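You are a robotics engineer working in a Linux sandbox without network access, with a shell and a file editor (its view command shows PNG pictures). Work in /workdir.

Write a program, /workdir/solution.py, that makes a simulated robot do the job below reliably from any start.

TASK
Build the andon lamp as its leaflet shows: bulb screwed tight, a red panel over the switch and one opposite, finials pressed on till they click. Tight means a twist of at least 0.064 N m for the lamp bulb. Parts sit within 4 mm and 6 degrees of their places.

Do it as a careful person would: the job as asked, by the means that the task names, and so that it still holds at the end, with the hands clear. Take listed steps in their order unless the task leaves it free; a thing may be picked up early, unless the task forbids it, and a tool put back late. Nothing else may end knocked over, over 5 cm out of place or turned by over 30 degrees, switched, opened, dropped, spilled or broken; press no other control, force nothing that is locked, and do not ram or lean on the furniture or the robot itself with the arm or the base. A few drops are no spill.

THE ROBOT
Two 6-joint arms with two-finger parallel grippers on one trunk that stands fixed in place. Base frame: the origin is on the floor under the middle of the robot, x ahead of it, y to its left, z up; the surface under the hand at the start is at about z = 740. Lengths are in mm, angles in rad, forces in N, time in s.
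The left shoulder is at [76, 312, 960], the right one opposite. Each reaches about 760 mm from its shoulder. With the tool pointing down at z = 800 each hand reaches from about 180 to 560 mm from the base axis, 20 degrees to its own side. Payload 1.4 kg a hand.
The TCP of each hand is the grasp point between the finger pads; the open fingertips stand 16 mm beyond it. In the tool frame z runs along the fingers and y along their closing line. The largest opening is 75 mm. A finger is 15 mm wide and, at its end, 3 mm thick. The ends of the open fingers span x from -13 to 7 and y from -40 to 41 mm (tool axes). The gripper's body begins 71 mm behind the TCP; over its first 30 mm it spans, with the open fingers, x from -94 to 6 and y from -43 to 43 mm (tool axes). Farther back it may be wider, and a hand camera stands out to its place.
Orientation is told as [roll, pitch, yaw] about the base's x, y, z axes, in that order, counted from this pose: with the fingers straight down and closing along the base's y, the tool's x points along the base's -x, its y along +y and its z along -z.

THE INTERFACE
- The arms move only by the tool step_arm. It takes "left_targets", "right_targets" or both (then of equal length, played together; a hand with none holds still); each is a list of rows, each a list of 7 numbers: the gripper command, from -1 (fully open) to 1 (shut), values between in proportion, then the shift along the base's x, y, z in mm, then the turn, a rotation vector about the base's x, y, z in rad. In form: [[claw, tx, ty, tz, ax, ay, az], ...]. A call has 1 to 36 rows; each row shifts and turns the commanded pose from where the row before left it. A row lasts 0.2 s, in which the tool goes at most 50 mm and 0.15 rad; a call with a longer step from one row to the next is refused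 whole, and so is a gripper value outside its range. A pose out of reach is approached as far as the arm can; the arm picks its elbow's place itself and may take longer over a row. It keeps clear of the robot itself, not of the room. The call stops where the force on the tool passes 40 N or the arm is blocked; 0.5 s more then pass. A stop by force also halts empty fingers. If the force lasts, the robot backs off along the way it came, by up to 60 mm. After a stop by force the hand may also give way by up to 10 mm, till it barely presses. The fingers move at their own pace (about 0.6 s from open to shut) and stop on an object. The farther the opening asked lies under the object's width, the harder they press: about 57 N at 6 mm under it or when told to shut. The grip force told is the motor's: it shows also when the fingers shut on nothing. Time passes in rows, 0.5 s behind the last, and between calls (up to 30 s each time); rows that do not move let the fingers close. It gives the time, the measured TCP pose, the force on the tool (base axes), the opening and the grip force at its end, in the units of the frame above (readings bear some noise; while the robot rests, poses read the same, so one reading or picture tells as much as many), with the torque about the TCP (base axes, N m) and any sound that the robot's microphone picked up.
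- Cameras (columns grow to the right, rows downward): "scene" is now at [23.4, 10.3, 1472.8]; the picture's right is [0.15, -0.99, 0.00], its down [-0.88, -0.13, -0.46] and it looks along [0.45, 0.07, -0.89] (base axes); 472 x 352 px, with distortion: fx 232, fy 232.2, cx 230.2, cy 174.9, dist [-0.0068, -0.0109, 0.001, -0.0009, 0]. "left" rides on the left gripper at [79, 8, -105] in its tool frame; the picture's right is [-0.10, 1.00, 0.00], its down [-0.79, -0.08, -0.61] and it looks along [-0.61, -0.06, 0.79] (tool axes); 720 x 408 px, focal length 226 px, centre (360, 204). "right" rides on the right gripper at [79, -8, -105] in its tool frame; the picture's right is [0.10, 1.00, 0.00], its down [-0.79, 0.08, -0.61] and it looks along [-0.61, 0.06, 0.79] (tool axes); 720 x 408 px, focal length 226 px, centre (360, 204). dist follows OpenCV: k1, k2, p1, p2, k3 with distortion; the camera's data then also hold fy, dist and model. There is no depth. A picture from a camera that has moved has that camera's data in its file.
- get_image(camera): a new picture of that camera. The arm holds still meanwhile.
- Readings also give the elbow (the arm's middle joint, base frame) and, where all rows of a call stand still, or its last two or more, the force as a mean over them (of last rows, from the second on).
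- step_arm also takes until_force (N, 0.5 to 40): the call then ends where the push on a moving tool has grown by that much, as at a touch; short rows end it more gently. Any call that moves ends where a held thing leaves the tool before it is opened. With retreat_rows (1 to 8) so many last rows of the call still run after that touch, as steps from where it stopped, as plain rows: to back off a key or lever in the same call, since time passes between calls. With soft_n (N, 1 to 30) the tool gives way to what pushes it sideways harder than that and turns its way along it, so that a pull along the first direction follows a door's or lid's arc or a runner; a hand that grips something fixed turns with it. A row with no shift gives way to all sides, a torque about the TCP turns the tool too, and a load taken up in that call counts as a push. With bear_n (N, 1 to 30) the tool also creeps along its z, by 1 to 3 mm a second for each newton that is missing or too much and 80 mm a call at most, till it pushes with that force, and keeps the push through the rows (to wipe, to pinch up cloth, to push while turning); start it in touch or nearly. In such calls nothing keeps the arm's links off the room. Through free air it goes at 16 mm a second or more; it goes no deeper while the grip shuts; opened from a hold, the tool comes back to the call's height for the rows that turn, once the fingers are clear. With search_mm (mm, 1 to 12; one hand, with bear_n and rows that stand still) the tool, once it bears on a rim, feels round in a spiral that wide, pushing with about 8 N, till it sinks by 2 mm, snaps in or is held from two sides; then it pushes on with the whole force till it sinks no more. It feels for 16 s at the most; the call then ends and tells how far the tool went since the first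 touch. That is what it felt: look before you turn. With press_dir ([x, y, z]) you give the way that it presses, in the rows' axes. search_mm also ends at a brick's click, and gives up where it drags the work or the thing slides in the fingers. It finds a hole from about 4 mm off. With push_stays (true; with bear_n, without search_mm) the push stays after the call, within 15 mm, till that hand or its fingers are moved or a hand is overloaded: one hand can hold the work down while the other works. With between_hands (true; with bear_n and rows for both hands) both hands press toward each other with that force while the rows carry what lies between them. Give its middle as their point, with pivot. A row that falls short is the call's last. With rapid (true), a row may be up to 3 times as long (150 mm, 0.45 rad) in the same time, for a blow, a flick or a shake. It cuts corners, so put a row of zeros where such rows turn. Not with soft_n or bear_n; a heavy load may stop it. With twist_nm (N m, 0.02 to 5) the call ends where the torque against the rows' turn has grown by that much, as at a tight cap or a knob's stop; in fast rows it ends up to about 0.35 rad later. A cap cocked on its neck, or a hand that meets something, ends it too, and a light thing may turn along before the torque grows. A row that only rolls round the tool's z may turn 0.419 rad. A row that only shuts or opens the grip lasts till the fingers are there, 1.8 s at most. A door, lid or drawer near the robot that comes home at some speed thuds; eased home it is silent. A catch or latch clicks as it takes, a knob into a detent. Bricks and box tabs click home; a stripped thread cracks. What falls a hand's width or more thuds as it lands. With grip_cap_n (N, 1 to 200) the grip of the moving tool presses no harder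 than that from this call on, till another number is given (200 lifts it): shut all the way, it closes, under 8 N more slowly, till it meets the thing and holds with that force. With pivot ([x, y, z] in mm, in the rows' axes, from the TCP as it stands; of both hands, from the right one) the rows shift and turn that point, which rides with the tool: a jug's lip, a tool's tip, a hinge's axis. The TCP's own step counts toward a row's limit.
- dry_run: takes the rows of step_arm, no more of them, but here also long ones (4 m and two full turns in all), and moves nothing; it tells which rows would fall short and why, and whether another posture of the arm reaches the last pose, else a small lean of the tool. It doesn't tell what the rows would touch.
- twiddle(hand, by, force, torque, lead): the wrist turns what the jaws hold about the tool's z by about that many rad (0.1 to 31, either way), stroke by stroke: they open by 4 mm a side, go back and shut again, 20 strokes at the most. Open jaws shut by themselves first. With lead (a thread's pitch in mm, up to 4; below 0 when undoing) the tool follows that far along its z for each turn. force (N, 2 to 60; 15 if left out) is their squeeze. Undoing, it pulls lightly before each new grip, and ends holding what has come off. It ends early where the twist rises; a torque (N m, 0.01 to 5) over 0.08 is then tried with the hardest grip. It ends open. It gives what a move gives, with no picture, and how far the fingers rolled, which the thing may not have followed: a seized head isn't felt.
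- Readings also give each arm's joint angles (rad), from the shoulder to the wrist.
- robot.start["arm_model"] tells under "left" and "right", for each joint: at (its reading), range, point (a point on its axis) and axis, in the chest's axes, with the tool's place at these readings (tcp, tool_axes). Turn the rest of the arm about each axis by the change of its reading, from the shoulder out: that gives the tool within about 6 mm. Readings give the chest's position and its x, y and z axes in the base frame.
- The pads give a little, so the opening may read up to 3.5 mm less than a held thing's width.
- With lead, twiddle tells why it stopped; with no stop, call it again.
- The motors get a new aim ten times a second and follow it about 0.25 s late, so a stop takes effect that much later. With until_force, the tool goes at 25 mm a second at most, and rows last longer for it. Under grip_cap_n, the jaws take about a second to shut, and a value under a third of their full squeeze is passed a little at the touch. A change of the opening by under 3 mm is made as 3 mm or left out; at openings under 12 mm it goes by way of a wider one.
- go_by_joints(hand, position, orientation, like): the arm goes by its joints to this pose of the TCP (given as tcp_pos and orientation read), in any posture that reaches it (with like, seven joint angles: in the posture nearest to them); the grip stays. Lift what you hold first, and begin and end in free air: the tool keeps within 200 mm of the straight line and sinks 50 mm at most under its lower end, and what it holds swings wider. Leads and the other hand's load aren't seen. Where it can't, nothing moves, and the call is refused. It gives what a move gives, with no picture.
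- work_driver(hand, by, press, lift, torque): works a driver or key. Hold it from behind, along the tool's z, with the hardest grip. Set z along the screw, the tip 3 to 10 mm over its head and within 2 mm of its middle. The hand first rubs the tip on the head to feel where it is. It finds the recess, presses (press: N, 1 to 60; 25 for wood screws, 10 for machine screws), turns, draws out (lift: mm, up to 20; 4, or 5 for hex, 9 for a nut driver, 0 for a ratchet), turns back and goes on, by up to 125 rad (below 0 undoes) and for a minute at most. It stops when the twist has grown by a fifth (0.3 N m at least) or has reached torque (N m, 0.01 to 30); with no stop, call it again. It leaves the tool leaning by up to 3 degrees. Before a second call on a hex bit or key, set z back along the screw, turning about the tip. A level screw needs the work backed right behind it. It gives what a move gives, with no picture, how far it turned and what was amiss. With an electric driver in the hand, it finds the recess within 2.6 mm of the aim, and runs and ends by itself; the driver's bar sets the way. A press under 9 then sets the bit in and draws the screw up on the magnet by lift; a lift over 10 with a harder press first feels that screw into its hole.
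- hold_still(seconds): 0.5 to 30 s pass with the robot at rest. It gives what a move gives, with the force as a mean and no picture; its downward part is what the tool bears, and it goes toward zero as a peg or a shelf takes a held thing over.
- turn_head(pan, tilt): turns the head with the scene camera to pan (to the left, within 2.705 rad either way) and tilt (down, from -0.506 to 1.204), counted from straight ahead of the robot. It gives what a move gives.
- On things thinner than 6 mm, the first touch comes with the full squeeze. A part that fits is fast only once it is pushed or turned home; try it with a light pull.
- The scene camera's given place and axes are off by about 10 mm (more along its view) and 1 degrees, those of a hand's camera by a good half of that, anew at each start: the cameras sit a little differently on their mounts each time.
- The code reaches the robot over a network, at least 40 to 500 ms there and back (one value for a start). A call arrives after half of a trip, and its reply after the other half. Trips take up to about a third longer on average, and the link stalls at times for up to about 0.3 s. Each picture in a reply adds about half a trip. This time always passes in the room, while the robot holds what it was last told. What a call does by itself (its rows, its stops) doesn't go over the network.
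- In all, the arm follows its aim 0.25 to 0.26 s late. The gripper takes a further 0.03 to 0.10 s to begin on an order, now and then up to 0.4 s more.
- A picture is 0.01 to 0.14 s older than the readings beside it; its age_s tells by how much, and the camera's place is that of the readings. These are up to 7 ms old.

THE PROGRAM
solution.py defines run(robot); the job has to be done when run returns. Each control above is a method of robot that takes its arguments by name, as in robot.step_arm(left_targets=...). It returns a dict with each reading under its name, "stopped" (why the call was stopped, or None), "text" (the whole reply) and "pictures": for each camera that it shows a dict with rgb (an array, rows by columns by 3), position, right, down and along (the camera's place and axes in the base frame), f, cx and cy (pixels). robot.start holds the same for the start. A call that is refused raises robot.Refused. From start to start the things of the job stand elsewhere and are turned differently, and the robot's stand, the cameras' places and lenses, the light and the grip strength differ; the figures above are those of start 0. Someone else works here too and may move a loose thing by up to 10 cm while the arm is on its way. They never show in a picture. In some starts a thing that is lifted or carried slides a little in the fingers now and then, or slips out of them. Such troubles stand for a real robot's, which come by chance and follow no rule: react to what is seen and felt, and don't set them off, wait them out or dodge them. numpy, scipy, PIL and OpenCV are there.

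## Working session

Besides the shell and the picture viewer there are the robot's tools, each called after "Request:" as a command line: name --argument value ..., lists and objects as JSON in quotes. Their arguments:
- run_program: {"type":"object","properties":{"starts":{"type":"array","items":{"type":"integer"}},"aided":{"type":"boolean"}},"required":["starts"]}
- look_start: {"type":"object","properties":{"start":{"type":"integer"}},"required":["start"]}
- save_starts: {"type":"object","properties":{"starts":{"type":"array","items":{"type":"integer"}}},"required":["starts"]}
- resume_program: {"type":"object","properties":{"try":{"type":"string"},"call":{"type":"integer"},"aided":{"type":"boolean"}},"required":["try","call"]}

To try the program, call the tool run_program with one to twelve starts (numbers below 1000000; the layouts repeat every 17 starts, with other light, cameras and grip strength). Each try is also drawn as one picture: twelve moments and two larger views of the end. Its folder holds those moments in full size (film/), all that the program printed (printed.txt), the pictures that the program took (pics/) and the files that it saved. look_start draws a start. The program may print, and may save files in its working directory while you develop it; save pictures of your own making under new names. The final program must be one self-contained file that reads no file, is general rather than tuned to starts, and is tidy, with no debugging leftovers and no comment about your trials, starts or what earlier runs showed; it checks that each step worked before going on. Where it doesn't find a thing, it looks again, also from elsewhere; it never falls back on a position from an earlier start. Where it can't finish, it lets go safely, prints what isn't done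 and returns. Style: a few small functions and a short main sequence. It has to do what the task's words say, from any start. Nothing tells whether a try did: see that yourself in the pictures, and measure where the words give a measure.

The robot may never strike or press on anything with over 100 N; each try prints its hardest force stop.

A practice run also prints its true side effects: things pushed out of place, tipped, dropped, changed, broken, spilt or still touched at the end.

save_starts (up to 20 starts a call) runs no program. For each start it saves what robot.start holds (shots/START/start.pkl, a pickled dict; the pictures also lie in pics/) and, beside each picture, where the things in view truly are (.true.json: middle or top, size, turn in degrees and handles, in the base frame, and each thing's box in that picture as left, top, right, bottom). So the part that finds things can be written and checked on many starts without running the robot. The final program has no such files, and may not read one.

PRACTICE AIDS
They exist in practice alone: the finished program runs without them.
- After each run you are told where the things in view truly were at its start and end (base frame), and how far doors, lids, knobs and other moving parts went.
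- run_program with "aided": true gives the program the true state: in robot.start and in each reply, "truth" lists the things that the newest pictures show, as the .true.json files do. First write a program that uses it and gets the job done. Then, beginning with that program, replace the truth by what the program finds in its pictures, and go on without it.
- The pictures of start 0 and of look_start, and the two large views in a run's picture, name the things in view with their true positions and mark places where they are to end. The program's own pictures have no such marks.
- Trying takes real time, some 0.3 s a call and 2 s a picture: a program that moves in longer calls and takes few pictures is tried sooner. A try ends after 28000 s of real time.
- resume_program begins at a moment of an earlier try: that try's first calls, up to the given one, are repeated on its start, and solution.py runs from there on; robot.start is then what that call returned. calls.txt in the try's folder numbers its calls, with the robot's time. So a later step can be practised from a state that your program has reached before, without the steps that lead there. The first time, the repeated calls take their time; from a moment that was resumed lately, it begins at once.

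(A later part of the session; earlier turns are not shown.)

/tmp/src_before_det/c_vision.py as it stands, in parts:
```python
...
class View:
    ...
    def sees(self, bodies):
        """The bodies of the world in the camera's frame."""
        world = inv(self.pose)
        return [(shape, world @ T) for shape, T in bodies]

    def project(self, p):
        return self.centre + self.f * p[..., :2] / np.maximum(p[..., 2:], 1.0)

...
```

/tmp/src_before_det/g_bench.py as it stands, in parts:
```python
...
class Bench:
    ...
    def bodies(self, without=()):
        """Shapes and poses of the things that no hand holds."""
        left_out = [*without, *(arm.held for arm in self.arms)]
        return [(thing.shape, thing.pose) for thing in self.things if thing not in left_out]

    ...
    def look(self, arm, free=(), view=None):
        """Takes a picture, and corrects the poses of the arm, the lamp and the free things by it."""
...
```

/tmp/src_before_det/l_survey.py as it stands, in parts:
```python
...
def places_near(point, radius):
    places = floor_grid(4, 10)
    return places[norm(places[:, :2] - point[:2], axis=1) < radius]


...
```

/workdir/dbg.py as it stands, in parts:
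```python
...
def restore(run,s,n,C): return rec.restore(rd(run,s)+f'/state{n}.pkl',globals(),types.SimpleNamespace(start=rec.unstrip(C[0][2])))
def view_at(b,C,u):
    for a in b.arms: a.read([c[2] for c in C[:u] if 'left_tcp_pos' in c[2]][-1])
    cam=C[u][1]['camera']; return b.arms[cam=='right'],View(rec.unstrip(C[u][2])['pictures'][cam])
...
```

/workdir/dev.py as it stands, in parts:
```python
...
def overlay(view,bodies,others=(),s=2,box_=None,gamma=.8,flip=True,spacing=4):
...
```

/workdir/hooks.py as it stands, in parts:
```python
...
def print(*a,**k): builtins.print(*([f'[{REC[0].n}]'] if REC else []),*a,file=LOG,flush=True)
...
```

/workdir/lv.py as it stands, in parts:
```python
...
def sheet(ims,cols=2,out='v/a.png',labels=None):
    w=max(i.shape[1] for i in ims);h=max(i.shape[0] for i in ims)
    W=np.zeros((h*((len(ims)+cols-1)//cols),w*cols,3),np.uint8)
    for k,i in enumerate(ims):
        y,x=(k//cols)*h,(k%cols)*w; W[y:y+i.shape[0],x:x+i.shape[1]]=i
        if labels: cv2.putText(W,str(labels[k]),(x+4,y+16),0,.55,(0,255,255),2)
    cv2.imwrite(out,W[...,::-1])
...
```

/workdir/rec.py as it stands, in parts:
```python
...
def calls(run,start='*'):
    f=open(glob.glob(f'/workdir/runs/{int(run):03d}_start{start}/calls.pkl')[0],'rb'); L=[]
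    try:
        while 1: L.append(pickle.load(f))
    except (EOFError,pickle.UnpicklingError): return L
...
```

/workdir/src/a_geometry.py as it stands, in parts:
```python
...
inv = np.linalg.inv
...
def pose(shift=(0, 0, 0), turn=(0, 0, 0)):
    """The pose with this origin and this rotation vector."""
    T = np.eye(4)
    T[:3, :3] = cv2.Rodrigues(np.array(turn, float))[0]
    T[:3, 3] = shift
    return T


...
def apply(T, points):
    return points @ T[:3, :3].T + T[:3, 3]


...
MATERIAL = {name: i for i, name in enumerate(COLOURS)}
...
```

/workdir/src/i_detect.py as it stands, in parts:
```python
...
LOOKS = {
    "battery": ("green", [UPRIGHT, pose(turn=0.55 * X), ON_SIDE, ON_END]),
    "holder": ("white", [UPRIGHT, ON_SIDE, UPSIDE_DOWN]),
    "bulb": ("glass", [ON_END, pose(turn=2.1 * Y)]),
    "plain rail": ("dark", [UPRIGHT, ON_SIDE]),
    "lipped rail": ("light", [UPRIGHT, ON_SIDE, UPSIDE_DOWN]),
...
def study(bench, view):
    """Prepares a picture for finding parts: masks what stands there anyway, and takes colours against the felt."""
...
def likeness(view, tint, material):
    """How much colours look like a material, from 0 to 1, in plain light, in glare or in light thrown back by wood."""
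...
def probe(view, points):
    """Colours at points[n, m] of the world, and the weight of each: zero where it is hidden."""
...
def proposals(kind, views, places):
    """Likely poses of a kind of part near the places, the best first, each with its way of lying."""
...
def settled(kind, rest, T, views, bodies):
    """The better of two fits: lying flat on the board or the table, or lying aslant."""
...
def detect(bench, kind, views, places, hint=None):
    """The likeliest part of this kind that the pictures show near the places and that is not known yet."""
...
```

```bash
cd /workdir; cat src/m_handle.py src/p_job.py src/z_main.py hooks.py
```

```text
# ---------------------------------------------------------------- taking and setting down

STILL = np.zeros(3)
JUST_TAKEN = np.array([0.8, 0.3, 0.8, 0.01, 0.012, 0.01])
SLIPPED = np.array([1.2, 0.5, 4, 0.03, 0.15, 0.03])
LET_GO = np.array([3, 3, 5, 0.12, 0.12, 0.05])
HOME = np.array([0.4, 0.4, 0.5, 0.005, 0.005, 0.01])
ROCKING = np.array([[0, 68, 0], [-68, 0, 0], 0 * Z, X, Y, 0 * Z]) * 0.008
WOBBLY = ROCKING @ ROCKING.T + np.diag(STANDING ** 2) / 2


def nearest_alike(kind, T, other):
    poses = T @ spin(2, np.arange(0, 2 * np.pi, 0.02)) if kind in ROUND else alike(kind, T)
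    return poses[(poses[:, :3, :3] * other[:3, :3]).sum((1, 2)).argmax()]


def forget(bench, part, why):
    bench.things.remove(part)
    bench.last_seen[part.kind] = part.pose[:3, 3]
    raise Setback(why)


def inspect(bench, arm, part):
    """Corrects the pose of a part by a close picture; a part that is not there is forgotten."""
    if part is bench.base:
        bench.look(arm)
        return
    if part.rest is None:
        part.cover = np.diag(np.square(STANDING if part.kind == "post" else IN_RACK))
        bench.look(arm, [part])
        print("  standing", round(part.share, 2), twist(part.pose))  #dbg
        return
    view = study(bench, bench.look(arm))
    bench.things.remove(part)
    found = detect(bench, part.kind, [view], places_near(part.pose[:3, 3], 35), part)
    bench.things.append(part)
    if not found:
        forget(bench, part, f"the {part.kind} is not where it was")
    print("  seen", round(view.quality, 2), round(found.share, 2), round(found.merit, 2), found.rest, found.flat, mm(gap(part.pose, nearest_alike(part.kind, found.pose, part.pose))))  #dbg
    part.pose, part.rest = nearest_alike(part.kind, found.pose, part.pose), found.rest


def grip(bench, move):
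    """Comes to a thing along the fingers, and shuts them on it; gives the pose that the tool was to have."""
    arm, hold, part, planned = move.arm, move.hold, move.part, move.part.pose
    arm.claw = claw_for(hold["width"] + SPARE)
    back = slid(-hold["approach"], Z)
    bench.travel(arm, arm.reachable(part.pose @ hold["tool"] @ back))
    inspect(bench, arm, part)
    change = gap(planned, part.pose)
    if norm(change[:3]) > 8 or norm(change[3:]) > 0.2:
        raise Setback(f"the {part.kind} lies otherwise than it seemed")
    tool = part.pose @ hold["tool"]
    if norm(gap(arm.tool, tool @ back)[:3]) > 2:
        arm.settle(tool @ back, tries=1)
    try:
        arm.settle(tool, tries=1)
        print("  at grasp", mm(gap(tool, arm.tool)), arm.force, true(part.kind, part.pose[:3, 3]))  #dbg
        if 1.5 < norm(gap(tool, arm.tool)[:3]) < 6:
            arm.settle(tool, tries=1)
        if norm(gap(tool, arm.tool)[:3]) > 6:
            raise Setback(f"the fingers do not get round the {part.kind}")
        arm.set_fingers(0, grip_cap_n=15 if part.kind == "bulb" else 200)
        print("  shut", arm.width, hold["width"], arm.reply[arm.name + "_gripper_force"], mm(gap(tool, arm.tool)), arm.force)  #dbg
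        if not max(hold["narrow"] - 3.8, 1.2) < arm.width < hold["width"] + 2.5:
            raise Setback(f"the fingers missed the {part.kind}")
    except Setback:
        let_go(arm, hold["width"], hold["approach"])
        raise
    return tool


def take(bench, move):
    """Picks a part up with the grasp of a move."""
    arm, part, tool = move.arm, move.part, grip(bench, move)
    offset = (inv(arm.tool) @ tool)[:3, 3] * [1, 0, 1]
    arm.way_back = Move(0, part, arm, move.hold, part.pose)
    part.pose, part.landmark, part.balks = pose(offset) @ inv(move.hold["tool"]), False, 0
    arm.held, arm.taken, arm.approach, arm.grip = part, part.pose, move.hold["approach"], arm.width
    part.balks += 9 * (move.hold["width"] > move.hold["narrow"])
    arm.glide(raised(arm.tool, LIFT + 8))


def let_go(arm, width, approach):
    """Takes the strain off the hand, opens it and draws it back."""
    arm.play([(arm.aim + arm.q) / 2, arm.q])
    arm.set_fingers(width + SPARE)
    if arm.held:
        arm.held.pose, arm.held = arm.tool @ arm.held.pose, None
    arm.glide(arm.tool @ slid(-approach - 4, Z))


def check_grasp(bench, arm, view):
    """Finds where the held part sits in the fingers now."""
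    part, tool = arm.held, arm.tool
    turn = block_diag(tool[:3, :3], tool[:3, :3])
    firm, slipped = (fitted(part.kind, tool @ arm.taken, turn @ np.diag(spread ** 2) @ turn.T, [view], bench.bodies(), blurs)
                     for spread, blurs in ((JUST_TAKEN, (1.2,)), (SLIPPED, (6, 4, 2.5, 1.5))))
    print("  grasp", round(firm.share, 2), round(slipped.share, 2), round(firm.length), mm(gap(arm.taken, inv(tool) @ firm.pose)), mm(gap(arm.taken, inv(tool) @ slipped.pose)))  #dbg
    part.pose = inv(tool) @ firm.pose
    if slipped.share > max(firm.share + 0.1, 0.4):
        part.pose = arm.taken = inv(tool) @ slipped.pose


def put_down(bench, move):
    """Sets the held part down on the board."""
    arm, part = move.arm, move.part
    bench.travel(arm, arm.reachable(raised(move.goal, LIFT) @ inv(part.pose)))
    check_grasp(bench, arm, bench.look(arm))
    arm.glide(raised(move.goal, -2) @ inv(part.pose), shake=True)
    let_go(arm, move.hold["width"], move.hold["approach"])
    if move.rest is not None:
        part.pose, part.rest, part.balks = move.ends, move.rest, 0
        inspect(bench, arm, part)


def slide_base(bench, goal):
    """Pinches the wall of the battery pocket, and slides the bare base over the board."""
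    move = best_move(bench, bench.base, first_holds(bench, bench.base), goal[None], 0)
    if move.cost == np.inf:
        raise Setback("no grasp reaches the base")
    arm, _ = move.arm, grip(bench, move)
    tool, middle, aim, moved = arm.tool, bench.base.pose[:3, 3], STILL, np.eye(4)
    try:
        for _ in range(4):
            left = (goal[:3, 3] - apply(moved, middle)) * [1, 1, 0]
            if norm(left) > 3:
                arm.feel(tool, tool[:3, 3], [(0, aim, STILL, -Z), (4 + int(norm(left) / 3), aim + left, STILL, -Z),
                                             (4, aim + left, STILL, -Z)])
                aim, step = aim + left, gap(tool, arm.tool) * [1, 1, 0, 0, 0, 1]
                moved = nudged(tool, step) @ inv(tool)
                print("  slid", mm(gap(tool, arm.tool)), arm.force, arm.width)  #dbg
    finally:
        bench.move_lamp(moved)
        bench.lamp_cover = bench.lamp_cover + np.diag(NUDGED ** 2) * 6
        let_go(arm, move.hold["width"], move.hold["approach"])
    bench.look(arm)
    print("  base", mm(twist(moved))[[0, 1, 5]], mm(twist(bench.base.pose))[[0, 1, 5]])  #dbg


# ---------------------------------------------------------------- putting parts in

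def line_up(bench, arm, seat, goal):
    """Brings the held part just over its seat, by the pictures; gives the pose in which it is seated."""
    part, posts = arm.held, [post.part for post in seat.posts]
    height = seat.entry + HOVER
    target = nearest_alike(part.kind, seat.pose, goal)
    bench.travel(arm, arm.reachable(pose(seat.aside()) @ raised(target, height) @ inv(part.pose)))
    for count in range(4):
        for post in posts:
            post.cover = WOBBLY
        view = bench.look(arm, posts)
        check_grasp(bench, arm, view)
        target = nearest_alike(part.kind, seat.pose, goal)
        miss = gap(arm.tool @ part.pose, raised(target, height))
        print("  over", round(view.quality, 2), mm(miss), "lamp", mm(twist(bench.base.pose))[[0, 1, 5]], "seat", (seat.pose - bench.base.pose @ seat.local)[:2, 3], [round(float(p.share), 2) for p in posts], true(part.kind, (arm.tool @ part.pose)[:3, 3]))  #dbg
        if norm(miss[:2]) < 6 and norm(miss[2:] * [1, 150, 150, 150]) < 8:
            return target
        arm.settle(raised(target, height) @ inv(part.pose), tries=1)
    raise Setback(f"the {part.kind} does not come into line with its seat")


def height_over(arm, target):
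    return (arm.tool @ arm.held.pose - target)[2, 3]


def foot_of(part, T):
    return apply(T, part.shape.points[:, 2].min() * Z)


def enter(arm, seat, target):
    """Feels the held part into the mouth of its seat; tells whether it went in."""
    mouth = raised(target, seat.entry)
    tool, foot = mouth @ inv(arm.held.pose), foot_of(arm.held, mouth)
    leads = np.array([(a, b, 0) for a, b in CORNERS]) * (seat.slopes > 0)
    axes = seat.base.pose[:3, :3].T
    leans = np.cross(Z, (leads * seat.slopes) @ axes)
    reach = arm.angles(np.array([pose(foot, lean) @ pose(-foot) @ tool for lean in leans]))[1]
    pick = (reach.clip(None, 0.08) + RANDOM.uniform(0, 0.04, 4)).argmax()
    lead, lean = leads[pick] @ axes, leans[pick]
    back = -lead * (3.8 if seat.kind == "post" else 2 if seat.posts else 2.6)
    arm.settle(pose(foot + back + 6 * Z, lean) @ pose(-foot) @ tool, 1.5)
    print("  near", mm(gap(pose(foot + back + 6 * Z, lean) @ pose(-foot) @ tool, arm.tool)), lead)  #dbg
    steps = [(0, back + 6 * Z, lean, STILL), (5, back - Z, lean, STILL)]
    if lead.any() and not seat.posts:
        steps += [(3, back - Z, lean, -3 * Z), (10, lead - Z, lean, lead - 3 * Z), (6, -2 * Z, STILL, 0.5 * lead - 3 * Z),
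                  (8, -4 * Z, STILL, -3 * Z)]
    else:
        steps += [(4, -back - Z, lean, STILL), (5, -back - 7 * Z, 0.3 * lean, STILL), (6, -9 * Z, STILL, STILL)]
    arm.feel(tool, foot, steps)
    print("  in", mm(gap(mouth, arm.tool @ arm.held.pose)), arm.force, arm.torque * 100)  #dbg
    return height_over(arm, mouth) < -3.5 - 2 * bool(seat.posts)


def slide_down(arm, target, drop):
    """Wiggles the held part down its seat till it is this high above it, or sinks no more."""
    tool, foot = target @ inv(arm.held.pose), foot_of(arm.held, target)
    sway = 1.5 * target[:3, 0] * ("panel" in arm.held.kind)
    push = 0.5
    while push < 6 and height_over(arm, target) > drop + 0.5:
        before = height_over(arm, target)
        heights = np.linspace(before, max(before - 15 if before < 55 else 45, drop - 2), 5)
        rows = 2 + int(before - heights[-1]) // 16
        sides = np.array([0, 1, -1, 1, -1]) * (before < 55)
        arm.feel(tool, foot, [(rows * (k > 0), h * Z, STILL, s * sway - push * Z) for k, (h, s) in enumerate(zip(heights, sides))]
                 + [(4, heights[-1] * Z, STILL, -push * Z)])
        print("  down", mm(gap(target, arm.tool @ arm.held.pose)), push, arm.force, arm.torque * 100, said(arm.reply))  #dbg
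        push += 2 * (height_over(arm, target) > heights[-1] + 3) + 3 * (height_over(arm, target) > before - 1)


def back_out(arm, seat, target):
    """Lifts the held part straight out of its seat."""
    height = height_over(arm, target)
    top = max(height, seat.entry + HOVER)
    arm.play([arm.q])
    arm.feel(raised(arm.tool, -height), foot_of(arm.held, target),
             [(0, height * Z, STILL, STILL), (6 + int(top - height) // 5, top * Z, STILL, STILL)])


def check_seat(bench, arm, seat, part):
    """Looks whether a part that was let go sits in its seat."""
    ought, left = nearest_alike(part.kind, seat.pose, part.pose), part.pose
    part.pose, part.rest = ought, None
    view = bench.look(arm)
    ought, bodies = nearest_alike(part.kind, seat.pose, part.pose), bench.bodies([part])
    home = fitted(part.kind, ought, HOME, [view], bodies, (1.2,))
    amiss = fitted(part.kind, left, LET_GO, [view], bodies, (5, 3, 2, 1.2))
    print("  check", round(view.quality, 2), round(home.share, 2), round(home.length), mm(gap(ought, home.pose)), round(amiss.share, 2), round(amiss.length), mm(gap(ought, amiss.pose)), true(part.kind, ought[:3, 3]))  #dbg
    part.pose, part.seated, part.landmark, seat.part = ought, True, part.kind == "post", part


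def press_home(arm, target):
    """Presses the held finial down its pin, ever harder, till it snaps on."""
    tool, foot = target @ inv(arm.held.pose), foot_of(arm.held, target)
    for push in (2, 4, *range(8, 40, 3)):
        height = height_over(arm, target)
        if "snap" in arm.heard or "click" in arm.heard:
            return
        if push > 4 and height > 4.5:
            break
        arm.feel(tool, foot, [(0, height * Z, STILL, -max(push - 3, 0) * Z), (5, height * Z, STILL, -push * Z)])
        print("  press", push, mm(gap(target, arm.tool @ arm.held.pose)), arm.force, arm.width, said(arm.reply))  #dbg
    raise Setback("the finial does not snap on")


def put_in(bench, seat, move):
    """Sets the held part into its seat."""
    arm, part = move.arm, move.part
    drop = (move.goal - seat.pose)[2, 3]
    part.balks += 1
    target = line_up(bench, arm, seat, move.goal)
    bench.lamp_cover, arm.heard = bench.lamp_cover + np.diag(NUDGED ** 2), ""
    try:
        entered = enter(arm, seat, target)
        if seat.kind == "finial":
            press_home(arm, target)
        elif entered:
            slide_down(arm, target, drop)
        if height_over(arm, target) > min(drop + 8 * (drop > 0 or seat.kind == "bulb") + 2.5, seat.entry - 3):
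            raise Setback(f"the {part.kind} does not go in")
    except Setback:
        if not arm.lost_hold():
            back_out(arm, seat, target)
        raise
    let_go(arm, move.hold["width"], move.hold["approach"])
    check_seat(bench, arm, seat, part)


# ---------------------------------------------------------------- screwing the bulb in

BULB_WIDTH, BULB_SQUEEZE, BULB_TWIST, PITCH = 32, 12, 0.1, 2.7


def longest_stroke(bench, middle):
    """The arm that can turn farthest round the bulb, the pose at which it begins, and the angle."""
    angles, strokes = np.linspace(0, -4 * np.pi, 145), []
    for arm, tilt in itertools.product(bench.arms, np.linspace(-0.9, 0.9, 9)):
        tools = pose(middle) @ spin(2, angles) @ spin(1, tilt) @ TOOL_DOWN @ slid(-8, Z)
        q, reach = arm.angles(np.stack([tools, tools @ slid(-45, Z)]))
        room = arm_clearance(arm, q[0], bench.obstacles(t for t in bench.things if t.kind == "bulb"), BULB_WIDTH + SPARE)
        good = (reach[0] > 0.06) & (room > 4) & np.r_[True, abs(np.diff(q[0], axis=0)).max(1) < 0.3]
        for first in np.flatnonzero(good[:72] & (reach[1, :72] > 0.02)):
            count = np.r_[good[first:first + 28], False].argmin()
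            worth = -angles[count - 1] - abs(tilt) + 2 * reach[0, first:first + count].min().clip(None, 0.2)
            strokes.append((worth, arm, tools[first], -angles[count - 1]))
    if not strokes:
        raise Setback("no hand can turn the bulb")
    return max(strokes, key=lambda stroke: stroke[0])[1:]


def turn_stroke(arm, tool, middle, angle):
    """Turns the bulb by one stroke, pressing it down meanwhile; tells how far, and whether the twist stopped it."""
    rows, push, tight = 4 + int(angle / 0.1), -6 * Z, False
    arm.set_fingers(0, grip_cap_n=BULB_SQUEEZE)
    try:
        if abs(arm.width - BULB_WIDTH) > 4:
            raise Setback("the fingers missed the bulb")
        arm.feel(tool, middle, [(0, STILL, STILL, STILL), (4, STILL, STILL, push)])
        arm.feel(tool, middle, [(0, STILL, STILL, push), (rows, STILL, -angle * Z, push)], twist_nm=BULB_TWIST)
        arm.feel(tool, middle, [(0, STILL, -angle * Z, push), (4, STILL, -angle * Z, -Z)])
    except Setback:
        tight = "torque grew" in (arm.reply["stopped"] or "")
        if not tight:
            raise
    finally:
        print("  stroke", tight, mm(gap(tool, arm.tool)), arm.width, arm.force, arm.torque * 100, said(arm.reply)[:60])  #dbg
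        arm.set_fingers(BULB_WIDTH + SPARE + 6)
    arm.move([arm.aim])
    turned = (1 - gap(tool, arm.tool)[5]) % (2 * np.pi) - 1
    arm.feel(tool, middle, [(0, STILL, -turned * Z, STILL), (5 + int(turned / 0.13), STILL, STILL, STILL),
                            (5, STILL, STILL, STILL)])
    return turned, tight


def screw_bulb(bench):
    """Screws the bulb in, stroke by stroke, till the twist has stopped two strokes running."""
    bulb = next(thing for thing in bench.things if thing.kind == "bulb")
    arm, tool, angle = longest_stroke(bench, apply(bulb.pose, 7 * Z))
    print("  strokes", arm.name, angle, tool[2, 2])  #dbg
    tool, stops = pose(-bulb.pose[:3, 3]) @ tool, 0
    arm.claw = claw_for(BULB_WIDTH + SPARE)
    bench.travel(arm, arm.reachable(pose(bulb.pose[:3, 3]) @ tool @ slid(-45, Z)))
    bench.look(arm)
    arm.glide(pose(bulb.pose[:3, 3]) @ tool, shake=True)
    try:
        for _ in range(int(30 / angle) + 3):
            turned, tight = turn_stroke(arm, pose(bulb.pose[:3, 3]) @ tool, apply(bulb.pose, 7 * Z), angle)
            sunk = min(turned * PITCH / (2 * np.pi), bulb.pose[2, 3] - RECESS_FLOOR - 41)
            bulb.pose, stops = raised(bulb.pose, -sunk), (stops + 1) * tight
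            bench.lamp_cover = bench.lamp_cover + np.diag(NUDGED ** 2)
            bench.look(arm)
            print("  bulb", round(turned, 2), bulb.pose[2, 3].round(1), mm(twist(bench.base.pose))[[0, 1, 5]], true("bulb", 0 * Z), true("holder", 0 * Z))  #dbg
            if stops > 1 and turned < 0.5:
                return True
    finally:
        arm.glide(pose(bulb.pose[:3, 3]) @ tool @ slid(-45, Z))
    raise Setback("the bulb does not get tight")


# ---------------------------------------------------------------- the steps of the job

FINISHED_LAMP = Shape(box("dark", 150, 150, (0, 200)))
EASY_REACH, MOST_DRAWN, HARD_TO_TAKE = 450, 40, 10


class DeadEnd(Exception):
    """A step keeps failing."""


def carry(bench, move, seat=None):
    """Carries a move out."""
    if move.cost == np.inf:
        raise Setback("no grasp reaches the part")
    print("  move", move.part.kind, move.arm.name, round(move.cost, 1), move.part.pose[:3, 3], "to", move.goal[:3, 3], move.rest, np.degrees(np.arccos(-np.array([(T @ move.hold["tool"])[2, 2] for T in (move.part.pose, move.goal)]).clip(-1, 1))).round(), move.hold["width"].round())  #dbg
    if not move.arm.held:
        take(bench, move)
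    if move.rest is None:
        put_in(bench, seat, move)
    else:
        put_down(bench, move)


def parts_for(bench, seat):
    """The parts that could go into a seat; where none is known, it is looked for."""
    for centre, radius, shots in ((bench.last_seen.get(seat.kind), 150, 1), (0 * X, 700, 3), (None, 0, 0)):
        parts = [t for t in bench.things if t.kind == seat.kind and not t.seated]
        if parts:
            return parts
        if centre is not None:
            look_round(bench, [], centre, radius, shots, seat.kind)
    raise Setback(f"no {seat.kind} is in sight")


def way_to_free(bench, part, move):
    """The move, or if that is dear, one that clears the way to the part."""
    others = in_the_way(bench, part) if move.cost > 20 and not bench.held() else ()
    return cheapest(way_aside(bench, other, [part]) for other in others) if others else move


def next_move(bench, seat):
    """The best move towards filling a seat: into the seat, to a handier place, or out of the way."""
    held = bench.held()
    if held and held.kind != seat.kind:
        return way_aside(bench, held)
    parts = [held] if held else parts_for(bench, seat)
    move = cheapest(seat.best_move(bench, part, first_holds(bench, part)) for part in parts)
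    move.cost += 3 * held.balks if held else 0
    if move.cost > 9:
        move = cheapest([move] + [way_aside(bench, part) for part in parts])
    return way_to_free(bench, move.part or parts[RANDOM.integers(len(parts))], move)


def fill(bench, seat):
    """One step towards filling a seat; tells whether it is filled."""
    carry(bench, next_move(bench, seat), seat)
    return seat.part is not None


def shut_in(bench, part, home):
    """Whether the lamp, as it will be when a part's turn comes, keeps the hands from that part."""
    order = [seat.kind for seat in bench.seats]
    gone = [t for t in bench.things if t.kind in order[:order.index(part.kind)]] + [part, bench.base]
    lamp = SHAPES["base"] if order.index(part.kind) < 3 else FINISHED_LAMP
    return (norm((part.pose - home)[:2, 3]) < 260
            and pick_price(bench, part, bench.obstacles(gone, [(lamp, home)])) > HARD_TO_TAKE
            > pick_price(bench, part, bench.obstacles(t for t in bench.things if t.kind in HOLDS)))


def make_room(bench):
    """One step towards a base within easy reach, with no part left where the lamp would shut it in."""
    if bench.held():
        return carry(bench, way_aside(bench, bench.held()))
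    drawn = np.clip(inv(bench.arms[0].stand)[0, 3] - EASY_REACH, 0, MOST_DRAWN)
    goal = home = pose(-drawn * (drawn > 15) * X)
    trapped = [part for part in bench.loose() if shut_in(bench, part, home)]
    for part in trapped:
        bare = bench.obstacles([part, bench.base], [(SHAPES["base"], home)])
        if part.pose[0, 3] > 60 and abs(part.pose[1, 3]) < 130 and pick_price(bench, part, bare) > HARD_TO_TAKE / 2:
            goal = pose(-60 * X) @ home
    if norm((goal - bench.base.pose)[:2, 3]) > 6:
        track = Obstacles([(SHAPES["base"], goal), (SHAPES["base"], bench.base.pose)])
        for part in bench.loose():
            if track.clearance(part.shape, part.pose[None], 5)[0] < 12:
                return carry(bench, way_aside(bench, part))
        return slide_base(bench, goal)
    if trapped:
        return carry(bench, way_to_free(bench, trapped[0], way_aside(bench, trapped[0])))
    return True


def recover(bench):
    """Notes what the hands have lost."""
    for arm in bench.arms:
        if arm.lost_hold():
            bench.things.remove(arm.held)
            bench.last_seen[arm.held.kind], arm.held = (arm.tool @ arm.held.pose)[:3, 3], None


def persist(step, bench, *details, tries=16):
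    """Repeats a step, through all setbacks, till it tells that it is done."""
    trouble = "it takes too many moves"
    for _ in range(tries):
        try:
            if step(bench, *details):
                return
        except (Setback, bench.robot.Refused) as setback:
            print("  setback:", setback)  #dbg
            trouble = setback
            recover(bench)
    raise DeadEnd(trouble)


def stand_clear(bench):
    """Puts back what a hand still holds, and parks the arms."""
    for arm in sorted(bench.arms, key=lambda arm: arm.held is None):
        if arm.held:
            put_down(bench, arm.way_back)
        bench.travel(arm, PARKED, shake=False)
    return True


def run(robot):
    bench = Bench(robot)
    bench = resume(bench)  #dbg
    try:
        if not bench.loose():  #dbg
          persist(survey, bench, tries=3)
        if not bench.seats[0].part:  #dbg
          checkpoint(bench, "room")  #dbg
          persist(make_room, bench)
        for seat in bench.seats:
            if seat.part:  #dbg
                continue  #dbg
            checkpoint(bench, f"{seat.kind} {seat.local[:2, 3]}")  #dbg
            persist(fill, bench, seat)
            if seat.kind == "bulb":
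                persist(screw_bulb, bench, tries=3)
    except DeadEnd as trouble:
        print(f"Giving up: {trouble}.  Not done:", ", ".join(seat.kind for seat in bench.seats if not seat.part))
    persist(stand_clear, bench, tries=4)
    report(bench)  #dbg
import sys,os,time; sys.path.insert(0,'/workdir')
import rec
np.set_printoptions(precision=1,suppress=True,linewidth=200)
def said(reply):
    return ' | '.join(l for l in reply['text'].split('\n') if not l.startswith(('time','left','right','chest','head pan','truth')))[:260]
def checkpoint(bench,what):
    n=bench.robot.n; print(f'== {what} call {n} t={max(a.reply["time"] for a in bench.arms):.0f} cpu={time.process_time():.0f}',flush=True)
    rec.dump((bench,bench.seats),f'state{n}.pkl',globals())
def report(bench):
    print('== end',f't={max(a.reply["time"] for a in bench.arms):.0f} cpu={time.process_time():.0f}',sum(bool(s.part) for s in bench.seats))
    builtins.print('filled',sum(bool(s.part) for s in bench.seats),'of 19')
def resume(bench):
    import glob
    now=bench.robot.start['time']
    if now<1: return bench
    C=[]
    for f in glob.glob(f'/workdir/runs/*_start{START}/state*.pkl'):
        d,n=f[:-4].split('/state')
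        if os.path.exists(d+'/calls.txt') and d!=os.getcwd():
            t=[float(l.split()[1]) for l in open(d+'/calls.txt') if l.split()[0]==n]
            if t: C.append((round(abs(t[0]-now),0),-int(d.split('/')[-1][:3]),f,int(n)))
    _,_,f,n=min(C); bench.robot.n=n; print('resumed',f,min(C)[0])
    b,old=rec.restore(f,globals(),bench.robot); b.seats=lamp_seats(b.base)
    for k,v in bench.__dict__.items(): b.__dict__.setdefault(k,v)
    for a,new in zip(b.arms,bench.arms):
        for k,v in new.__dict__.items(): a.__dict__.setdefault(k,v)
    for t in b.things:
        for k,v in bench.base.__dict__.items(): t.__dict__.setdefault(k,v)
    for s,o in zip(b.seats,old): s.part=o.part
    return b
import builtins,traceback
LOG=open('log.txt','w')
def print(*a,**k): builtins.print(*([f'[{REC[0].n}]'] if REC else []),*a,file=LOG,flush=True)
REC=[]
def mm(g): return g*[1,1,1,1e3,1e3,1e3]
START=int(os.getcwd().split('start')[-1]) if 'start' in os.getcwd() else 0
NAMES={'battery pack':'battery','bulb holder':'holder','lamp bulb':'bulb','brass finial':'finial','plain rail':'plain rail','lipped rail':'lipped rail','lamp post':'post','red lamp panel':'red panel','cream lamp panel':'cream panel'}
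def true(kind,p):
    """true place less p, yaw, tilt"""
    r=REC[0]
    if not r.truth: return ''
    if not hasattr(true,'base'):
        import lay; d=os.getcwd(); os.chdir('/workdir'); true.base=lay.base(START%17); os.chdir(d)
    c=[(np.array(t['centre'])-true.base-p,t['yaw'],t['tilt']) for t in r.truth if NAMES.get(t['name'])==kind]
    return min(c,key=lambda c:norm(c[0])) if c else ''
```

```bash
cd /workdir; cat dbg.py rec.py; echo ----; cat t32.py; echo ----; cat t34.py; echo ----; cat t28.py; echo ---; cat dset.py; echo ---; cat lg.sh ed.py
```

```text
from dat import *
def rd(run,s): return glob.glob(f'/workdir/runs/{int(run):03d}_start{s}')[0]
def states(run,s): return sorted(int(f.split('state')[1][:-4]) for f in glob.glob(rd(run,s)+'/state*.pkl'))
def restore(run,s,n,C): return rec.restore(rd(run,s)+f'/state{n}.pkl',globals(),types.SimpleNamespace(start=rec.unstrip(C[0][2])))
def view_at(b,C,u):
    for a in b.arms: a.read([c[2] for c in C[:u] if 'left_tcp_pos' in c[2]][-1])
    cam=C[u][1]['camera']; return b.arms[cam=='right'],View(rec.unstrip(C[u][2])['pictures'][cam])
def survey_views(run,s):
    C=rec.calls(run,s); n=states(run,s)[0]; b,_=restore(run,s,n,C); b.found=b.loose(); b.things=[t for t in b.things if t not in b.found]; V=[]
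    for u in range(6,n+1):
        if C[u][0]=='get_image' and C[u][1]['camera']!='scene':
            a,v=view_at(b,C,u); b.look(a,view=v); v.n=u
            if v.placed: V.append(study(b,v))
    return b,V
def pics(run,s,ns,cols=2,scale=1,box=None):
    C=rec.calls(run,s); ims=[]
    for n in ns:
        while C[n][0]!='get_image': n+=1
        im=list(rec.unstrip(C[n][2])['pictures'].values())[0]['rgb']; im=np.ascontiguousarray(im[::-1,::-1] if im.shape[1]>700 else im)
        ims.append(zoom(im,box or (0,0,9999,9999),scale,.8))
    sheet(ims,cols,labels=ns)
def crop(v,p,r,s=200):
    c=apply(inv(v.pose),np.array(p,float)); uv=v.project(c); r=r*v.f/max(c[2],1)
    return cv2.warpAffine(v.rgb,np.array([[-2*r/s,0,uv[0]+r],[0,-2*r/s,uv[1]+r]]),(s,s),flags=cv2.INTER_CUBIC|cv2.WARP_INVERSE_MAP) if c[2]>20 and v.holds(uv) else None
import pickle,glob,copy,time,traceback,numpy as np,cv2
def strip(r):
    r=dict(r)
    if r.get('pictures'): r['pictures']={c:{**p,'rgb':cv2.imencode('.png',p['rgb'],[cv2.IMWRITE_PNG_COMPRESSION,1])[1]} for c,p in r['pictures'].items()}
    return r
def unstrip(r):
    r=dict(r)
    if r.get('pictures'): r['pictures']={c:{**p,'rgb':cv2.imdecode(p['rgb'],1)} for c,p in r['pictures'].items()}
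    return r
class Rec:
    def __init__(s,robot):
        s.r=robot; s.start=robot.start; s.Refused=robot.Refused; s.f=open('calls.pkl','wb'); s.n=0; s.put('start',{},robot.start); s.truth=robot.start.get('truth')
    def put(s,name,k,r): pickle.dump((name,k,strip(r)),s.f); s.f.flush()
    def __getattr__(s,name):
        def call(**k):
            r=getattr(s.r,name)(**k); s.n+=1; s.put(name,k,r); s.truth=r.get('truth',s.truth); return r
        return call
def calls(run,start='*'):
    f=open(glob.glob(f'/workdir/runs/{int(run):03d}_start{start}/calls.pkl')[0],'rb'); L=[]
    try:
        while 1: L.append(pickle.load(f))
    except (EOFError,pickle.UnpicklingError): return L
class End(BaseException): pass
class Replay:
    class Refused(Exception): pass
    def __init__(s,run,upto=1e9): s.L=calls(run); s.start=unstrip(s.L[0][2]); s.n=0; s.upto=upto; s.truth=s.start.get('truth')
    def __getattr__(s,name):
        def call(**k):
            if s.n>=s.upto or s.n+1>=len(s.L): raise End()
            s.n+=1; nm,kk,r=s.L[s.n]; assert nm==name,(s.n,nm,name); s.truth=r.get('truth',s.truth); return unstrip(r)
        return call
def dump(obj,path,G):
    names={id(v):k for k,v in G.items() if isinstance(v,type) and v.__module__==G['Arm'].__module__ or isinstance(v,G['Shape'])}; names.update({id(v):'S:'+k for k,v in G['SHAPES'].items()})
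    class P(pickle.Pickler):
        def persistent_id(s,o): return "ROBOT" if isinstance(o,(Rec,Replay)) else names.get(id(o))
    with open(path,'wb') as f: P(f).dump((obj,G['RANDOM'].bit_generator.state))
def restore(path,G,robot):
    class U(pickle.Unpickler):
        def persistent_load(s,n): return robot if n=='ROBOT' else G['SHAPES'][n[2:]] if n[:2]=='S:' else G[n]
    obj,G['RANDOM'].bit_generator.state=U(open(path,'rb')).load(); return obj
----
"""crops of a true thing in all hand pictures, with the merit at the true place: t32.py RUN START STATE kind from to x y z"""
from dbg import *
run,s,n,kind=sys.argv[1:5]; lo,hi=map(int,sys.argv[5:7]); P=np.array(list(map(float,sys.argv[7:10]))); C=rec.calls(run,s); b,_=restore(run,s,n,C); ims=[];L=[]
b.things=[t for t in b.things if not(t.kind==kind and (norm(t.pose[:3,3]-P)<40 or len(sys.argv)>10 and norm(t.pose[:3,3]-eval(sys.argv[10]))<9))]
for u in range(lo,min(hi,len(C))):
    if C[u][0]=='get_image' and C[u][1]['camera']!='scene':
        a,v=view_at(b,C,u); b.look(a,view=v); im=crop(v,P,50 if kind not in('post',) and 'rail' not in kind else 110,150)
        if im is None: continue
        study(b,v); f=detect(b,kind,[v],places_near(P,35)); ims.append(im); L.append(f'{u} '+('-' if not f else f'{f.share:.2f} {f.merit:.2f} {norm(f.pose[:3,3]-P):.0f}'))
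        if len(ims)==24: break
sheet(ims,8,labels=L)
----
"""re-run an inspection: t34.py RUN START STATE CALL kind x y z"""
from dbg import *
run,s,n,u,kind=sys.argv[1:6]; u=int(u); P=np.array(list(map(float,sys.argv[6:9]))); C=rec.calls(run,s); b,_=restore(run,s,n,C)
b.things.remove(min((t for t in b.things if t.kind==kind),key=lambda t:norm(t.pose[:3,3]-(eval(sys.argv[9]) if len(sys.argv)>9 else P)))) if any(t.kind==kind for t in b.things) else 0
while C[u][0]!='get_image': u-=1
a,v=view_at(b,C,u); b.look(a,view=v); study(b,v); f=detect(b,kind,[v],places_near(P,35)); print(u,v.quality,f and (f.share,f.merit,f.pose[:3,3]))
G=proposals(kind,[v],places_near(P,35))[:4]
for sc,rest,T in G:
    f=settled(kind,rest,T,[v],b.bodies()); print(round(sc,2),rest,T[:3,3],'->',f.pose[:3,3],f.pose[:3,2],round(f.share,2),round(f.merit,2))
f=settled(kind,G[0][1],G[0][2],[v],b.bodies())
sheet([overlay(v,v.sees([(f.shape,f.pose)]),v.sees(b.bodies())+v.others,s=2,spacing=3,box_=(150,60,570,340))],1)
----
from dbg import *
import t27
run,s,n=sys.argv[1:4]; C=rec.calls(run,s); b,_=restore(run,s,n,C); b.base.pose=pose(-float(os.environ.get("D",0))*X)@b.base.pose
for a in b.arms: print(a.errors[ZERO]*1e3)
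for p in b.things:
    if p.kind.startswith(sys.argv[4]) and not p.seated:
        print(p.kind,twist(p.pose),p.rest,pick_price(b,p,b.obstacles([p])))
        t27.show(b,p,grasps(p.kind),n=2)
        if p.kind in COMPACT: t27.show(b,p,grasps_askew(p),n=2)
---
from dbg import *
def load_set(s):
    b,views,more,found,truth=rec.restore(f'det/{s}.pkl',globals(),None)
    for v in views+more: study(b,v); v.depth=v.open
    return b,views,more,found,truth
SETS=sorted(int(f[4:-4]) for f in glob.glob('det/*.pkl'))
---
# lg.sh RUN START [from-call to-call] [grep pattern]
awk -v a=${3:-0} -v b=${4:-99999} '{n=substr($1,2)+0; if (substr($1,1,1)!="[" || n>=a && n<=b) print}' /workdir/runs/$(printf %03d $1)_start$2/log.txt | grep -v " found " | grep -E "${5:-.}" | sed 's/  */ /g; s/array//g; s/\[ /[/g; s/\. / /g; s/\.\]/]/g; s/ \]/]/g' | cut -c1-${W:-220}
def sub(f,a,b):
    f='/workdir/'+f; s=open(f).read(); assert a in s,(f,a); open(f,'w').write(s.replace(a,b))
def between(f,a,b,new):
    f='/workdir/'+f; s=open(f).read(); i=s.index(a); j=s.index(b,i) if b else len(s); open(f,'w').write(s[:i]+new+s[j:])
```

```bash
cd /workdir; cat lay.py; python lay.py | cut -c1-330; cat t26.py
```

```text
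import json,numpy as np,glob
def things(s):
    T=[]
    for c in('scene','left','right'):
        for t in json.load(open(f'shots/{s}/pics/000_{c}.true.json'))['things']:
            if not any(u['name']==t['name'] and u['centre']==t['centre'] for u in T): T.append(t)
    return T
def base(s):
    P=[t['centre'] for t in things(s) if t['name']=='lamp post']; p=max(P,key=lambda c:c[1]); return np.array([p[0]-75,p[1]+170,751])
if __name__=='__main__':
  for s in range(17):
    b=base(s); o=f'{s} base {b[0]:.0f},{b[1]:.0f}: '
    for t in sorted(things(s),key=lambda t:t['name']):
        if 'post' in t['name'] or 'panel' in t['name']: continue
        c=np.array(t['centre'])-b; o+=f"{t['name'][:7].replace(' ','')}({c[0]:.0f},{c[1]:.0f},{c[2]:.0f} y{t['yaw']:.0f}"+(f" t{t['tilt']}" if t['tilt'] else '')+') '
    print(o)
0 base 440,50: battery(-183,-67,8 y159) brassf(12,-107,9 y-174) bulbho(-192,-248,15 y-104) lampbu(19,-360,16 y30 t90) lipped(43,424,11 y-82) lipped(-58,445,11 y36) plainr(-50,275,5 y0) plainr(-50,320,5 y0) 
1 base 490,0: battery(138,41,4 y91 t38) brassf(-42,146,9 y93) bulbho(-184,-199,15 y-123) lampbu(-164,-284,16 y55 t90) lipped(73,358,11 y-75) lipped(-63,502,0 y-21) plainr(-101,271,5 y-12) plainr(-131,419,5 y172) 
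2 base 490,50: battery(174,38,-3 y89) brassf(30,-136,9 y150) bulbho(149,-223,11 y140 t11) lampbu(7,-457,13 y-71 t123) lipped(41,366,11 y-6) lipped(-139,434,11 y-129) plainr(-50,275,5 y0) plainr(35,457,3 y-157 t13) 
3 base 490,50: battery(-43,-264,8 y-60) brassf(-116,-17,9 y110) bulbho(-188,-240,15 y-138) lampbu(-182,-360,16 y23 t90) lipped(34,356,11 y177) lipped(-37,505,0 y31) plainr(-50,275,5 y0) plainr(-50,320,5 y0) 
4 base 440,150: battery(-130,52,8 y-76) brassf(125,-204,9 y-29) bulbho(-176,-26,15 y-44) lampbu(-164,-288,16 y-79 t90) lipped(-50,365,11 y0) lipped(-18,476,-2 y17 t90) plainr(-183,349,5 y81) plainr(-50,320,5 y0) 
5 base 440,-50: battery(-123,-253,8 y-76) brassf(-222,-11,-3 y-128 t90) bulbho(-214,-114,14 y127 t15) lampbu(114,-319,16 y-60 t90) lipped(-88,373,11 y67) lipped(81,346,11 y-69) plainr(-50,275,5 y0) plainr(9,529,-6 y-147) 
6 base 440,50: battery(-198,-178,8 y178) brassf(142,-66,-3 y-71 t104) bulbho(-61,-238,15 y-59) lampbu(15,-373,16 y-14 t90) lipped(59,419,11 y40) lipped(-108,478,-2 y-179 t90) plainr(-50,275,5 y0) plainr(-89,322,5 y179) 
7 base 490,-50: battery(-159,-39,8 y-147) brassf(-16,-154,9 y-28) bulbho(162,-180,10 y-108 t12) lampbu(10,-411,16 y-99 t90) lipped(-50,365,11 y0) lipped(10,464,7 y60 t11) plainr(-50,275,5 y0) plainr(-50,320,5 y0) 
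8 base 490,150: battery(-180,-81,8 y75) brassf(-121,47,9 y-85) bulbho(-92,-154,15 y-159) lampbu(4,-380,16 y62 t90) lipped(-5,472,-2 y-176 t90) lipped(-50,410,11 y0) plainr(5,275,5 y175) plainr(-83,326,5 y-8) 
9 base 490,100: battery(-177,-156,8 y-167) brassf(-62,-207,9 y-7) bulbho(-99,-270,15 y-21) lampbu(-6,-383,16 y14 t90) lipped(-50,365,11 y0) lipped(-50,410,11 y0) plainr(-50,275,5 y0) plainr(-35,520,-2 y152 t90) 
10 base 490,150: battery(-96,-182,8 y107) brassf(-204,-196,9 y-2) bulbho(8,-238,15 y125) lampbu(-62,-325,16 y74 t90) lipped(-50,365,11 y0) lipped(-43,467,7 y-133 t11) plainr(-50,275,5 y0) plainr(-50,320,5 y0) 
11 base 440,50: battery(-169,-201,8 y92) brassf(-177,-12,9 y-116) bulbho(-35,-211,15 y-37) lampbu(19,-388,16 y66 t90) lipped(-80,330,11 y174) lipped(-50,410,11 y0) plainr(-50,275,5 y0) plainr(21,513,-6 y-18) 
12 base 490,0: battery(-168,-86,8 y9) brassf(-128,77,9 y95) bulbho(-199,-261,15 y99) lampbu(-67,-408,16 y-18 t90) lipped(-146,392,11 y-177) lipped(-121,488,3 y30 t90) plainr(-50,275,5 y0) plainr(-109,322,5 y5) 
13 base 440,50: battery(-170,-245,8 y171) brassf(111,-188,9 y-135) bulbho(8,-270,15 y100) lampbu(122,-289,16 y86 t94) lipped(-57,483,0 y31) lipped(-50,410,11 y0) plainr(-50,275,5 y0) plainr(-124,351,5 y-177) 
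14 base 440,0: battery(118,72,8 y-126) brassf(-201,20,9 y93) bulbho(-19,-220,15 y151) lampbu(88,-402,16 y24 t90) lipped(-161,367,11 y90) lipped(-32,390,11 y13) plainr(15,293,5 y150) plainr(-13,513,-6 y-154) 
15 base 440,100: battery(-103,-213,8 y-64) brassf(-175,6,9 y139) bulbho(-198,-182,15 y-60) lampbu(-185,-303,16 y-61 t90) lipped(69,382,11 y89) lipped(-52,508,0 y-66) plainr(-50,275,5 y0) plainr(-50,320,5 y0) 
16 base 490,150: battery(-61,-214,8 y-109) brassf(152,-138,-2 y15) bulbho(-194,-130,15 y50) lampbu(-170,-335,16 y175 t90) lipped(13,410,11 y-53) lipped(-86,500,0 y180) plainr(-50,275,5 y0) plainr(-50,320,5 y0) 
"""planner-only run of the whole job, with the real flow"""
import builtins,t16
from t16 import *
G=fake.__globals__['Bench'].__init__.__globals__
def tl(T,h): return round(np.degrees(np.arccos(-(T@h['tool'])[2,2].clip(-1,1))))
def carry(b,m,seat=None):
    global o
    if m.cost==np.inf: o+=' --'; raise Setback('none')
    p=m.part; sk=m.hold['width']>m.hold['narrow']
    if m.cost>7 or m.rest is not None: o+=f" {p.kind[:3]}{'>%d'%m.rest if m.rest is not None else ':'}{m.arm.name[0]}{m.cost:.0f}({tl(p.pose,m.hold)},{tl(m.goal,m.hold)}{' sk'*int(sk)})"
    if m.rest is not None: p.pose=m.ends; p.rest=m.rest
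    else: p.pose=seat.pose; p.seated=True; p.rest=None; seat.part=p
def slide_base(b,goal):
    global o
    m=best_move(b,b.base,first_holds(b,b.base),goal[None],0); o+=f' base{goal[0,3]:.0f}:{m.cost:.0f}'; b.base.pose=goal
G.update(carry=carry,slide_base=slide_base,print=lambda *a:0)
for s in map(int,sys.argv[1:]):
    b=fake(s); b.robot.Refused=KeyError; o=''; t0=time.time()
    try: persist(make_room,b,tries=9)
    except DeadEnd: o+=' ROOM!'
    o+=' |'
    for seat in b.seats:
        if any(t.kind==seat.kind and not t.seated for t in b.things):
            try: persist(fill,b,seat,tries=4)
            except DeadEnd: o+=f' {seat.kind.upper()}!'; b.things.remove([t for t in b.things if t.kind==seat.kind and not t.seated][0])
    print(s,lay.base(s)[:2],'%.0fs'%(time.time()-t0),o,flush=True)
```

```bash
cd /workdir; export OMP_NUM_THREADS=1; time python t32.py 21 22 81 bulb 81 400 114 -319 16
```

```text
real	0m29.547s
user	0m27.945s
sys	0m1.562s
```

View /workdir/v/a.png

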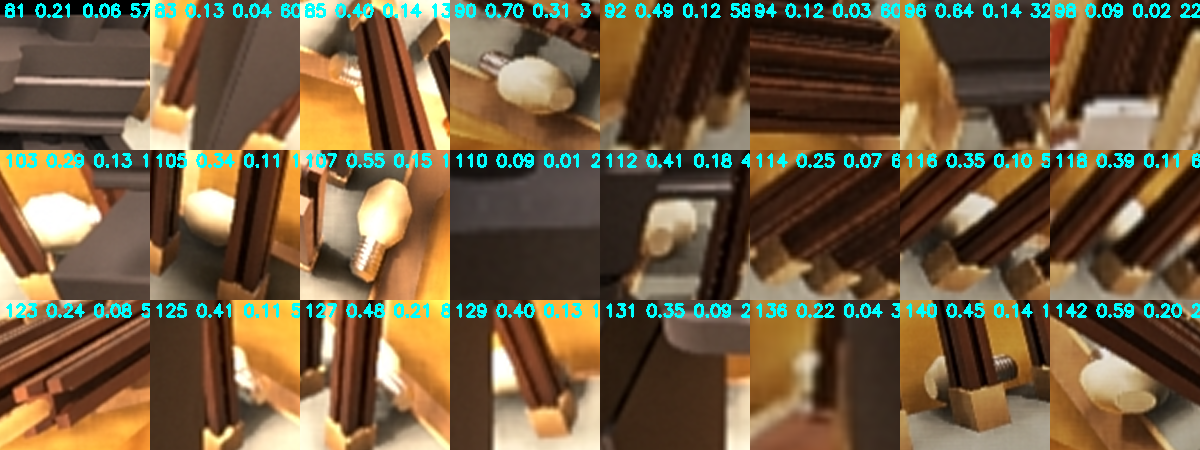

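```bash
cd /workdir; export OMP_NUM_THREADS=1; cat > t38.py <<'E'
from dbg import *
run,s,n,kind=sys.argv[1:5]; P=np.array(list(map(float,sys.argv[5:8]))); C=rec.calls(run,s); b,_=restore(run,s,n,C); ims=[]
for u in map(int,sys.argv[8:]):
    a,v=view_at(b,C,u); b.look(a,view=v); study(b,v); f=detect(b,kind,[v],places_near(P,35))
    print(u,round(v.quality,2),f and (round(f.share,2),round(f.merit,2),f.pose[:3,3],f.pose[:3,2]),'tint',probe(v,P[None,None]+0*X)[0]*100,'want',v.palette[MATERIAL[LOOKS[kind][0]]]*100,likeness(v,probe(v,P[None,None]+0*X)[0],LOOKS[kind][0])*100)
    for sc,rest,T in proposals(kind,[v],places_near(P,35))[:3]:
        g=settled(kind,rest,T,[v],b.bodies()); print('  ',round(sc,2),rest,T[:3,3],T[:3,2],'->',g.pose[:3,3],g.pose[:3,2],round(g.share,2),round(g.merit,2))
    uv=v.project(apply(inv(v.pose),P)).astype(int)
    ims.append(overlay(v,v.sees([(f.shape,f.pose)]),v.sees(b.bodies())+v.others,s=3,spacing=3,box_=(max(uv[0]-50,0),max(uv[1]-50,0),uv[0]+50,uv[1]+50)))
sheet(ims,4)
E
python t38.py 21 22 81 bulb 114 -319 16 90 107 112 142
```

```text
90 0.67 (np.float64(0.73), np.float64(0.32), array([ 116.22, -316.71,   16.2 ]), array([0.1 , 0.99, 0.  ])) tint [[[-4.01  6.52 37.  ]]] want [-0.59  2.75 27.96] [[78.17]]
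   0.29 0 [ 114.06 -329.81   12.61] [0.07 0.93 0.37] -> [ 116.41 -325.39    7.58] [0.08 0.95 0.29] 0.52 0.21
   0.27 1 [ 114.74 -308.83   22.49] [-0.13 -0.92 -0.38] -> [ 116.75 -305.19   18.2 ] [-0.01 -0.86 -0.51] 0.33 0.14
   0.27 0 [ 115.77 -315.63   15.04] [-0.1  -0.95 -0.31] -> [ 117.95 -310.51    9.33] [-0.04 -0.97 -0.25] 0.37 0.15
107 0.4 (np.float64(0.38), np.float64(0.16), array([ 122.53, -324.16,   23.95]), array([ 0.05,  0.86, -0.5 ])) tint [[[-0.08  6.43  2.28]]] want [-0.07  6.72  0.58] [[99.24]]
   0.21 1 [ 105.64 -326.5    20.  ] [-0.12  0.75 -0.65] -> [ 100.9  -330.21   23.94] [-0.13  0.85 -0.5 ] 0.31 0.12
   0.2 1 [ 121.27 -328.67   25.02] [ 0.21  0.84 -0.5 ] -> [ 120.95 -324.62   23.95] [-0.01  0.86 -0.51] 0.32 0.12
   0.2 1 [ 102.71 -336.52   25.91] [-0.41 -0.58 -0.71] -> [  94.71 -324.13   23.98] [-0.23 -0.83 -0.5 ] 0.14 0.04
112 0.61 (np.float64(0.31), np.float64(0.13), array([ 121.37, -327.92,   16.16]), array([-0.35,  0.94,  0.  ])) tint [[[ 4.78 -8.38  4.36]]] want [-0.59  2.75 27.96] [[30.7]]
   0.18 1 [ 124.07 -359.62   10.06] [-0.13 -0.86 -0.49] -> [ 124.   -359.56    9.81] [-0.14 -0.86 -0.49] 0.12 0.06
   0.18 1 [ 120.31 -337.7    14.17] [-0.26 -0.81 -0.52] -> [ 119.64 -337.5    23.94] [-0.38 -0.77 -0.5 ] 0.26 0.08
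   0.18 1 [ 120.3  -371.51   11.23] [ 0.1  -0.9  -0.43] -> [ 120.46 -371.46   11.09] [ 0.06 -0.92 -0.39] 0.24 0.1
142 0.66 (np.float64(0.38), np.float64(0.15), array([ 118.96, -329.55,    7.99]), array([ 0.19, -0.92, -0.35])) tint [[[ 1.26 -2.41 18.64]]] want [-0.59  2.75 27.96] [[75.06]]
   0.23 1 [ 114.41 -318.58   27.69] [ 0.12 -0.83 -0.55] -> [ 114.22 -318.82   23.95] [ 0.1  -0.86 -0.5 ] 0.12 0.05
   0.23 0 [ 114.26 -337.68   14.12] [0.06 1.   0.02] -> [ 113.82 -336.57   11.63] [ 0.07  1.   -0.  ] 0.17 0.07
   0.23 1 [ 112.74 -328.38   20.42] [ 0.2  -0.78 -0.59] -> [ 112.32 -328.31   20.1 ] [ 0.21 -0.79 -0.57] 0.21 0.11
```

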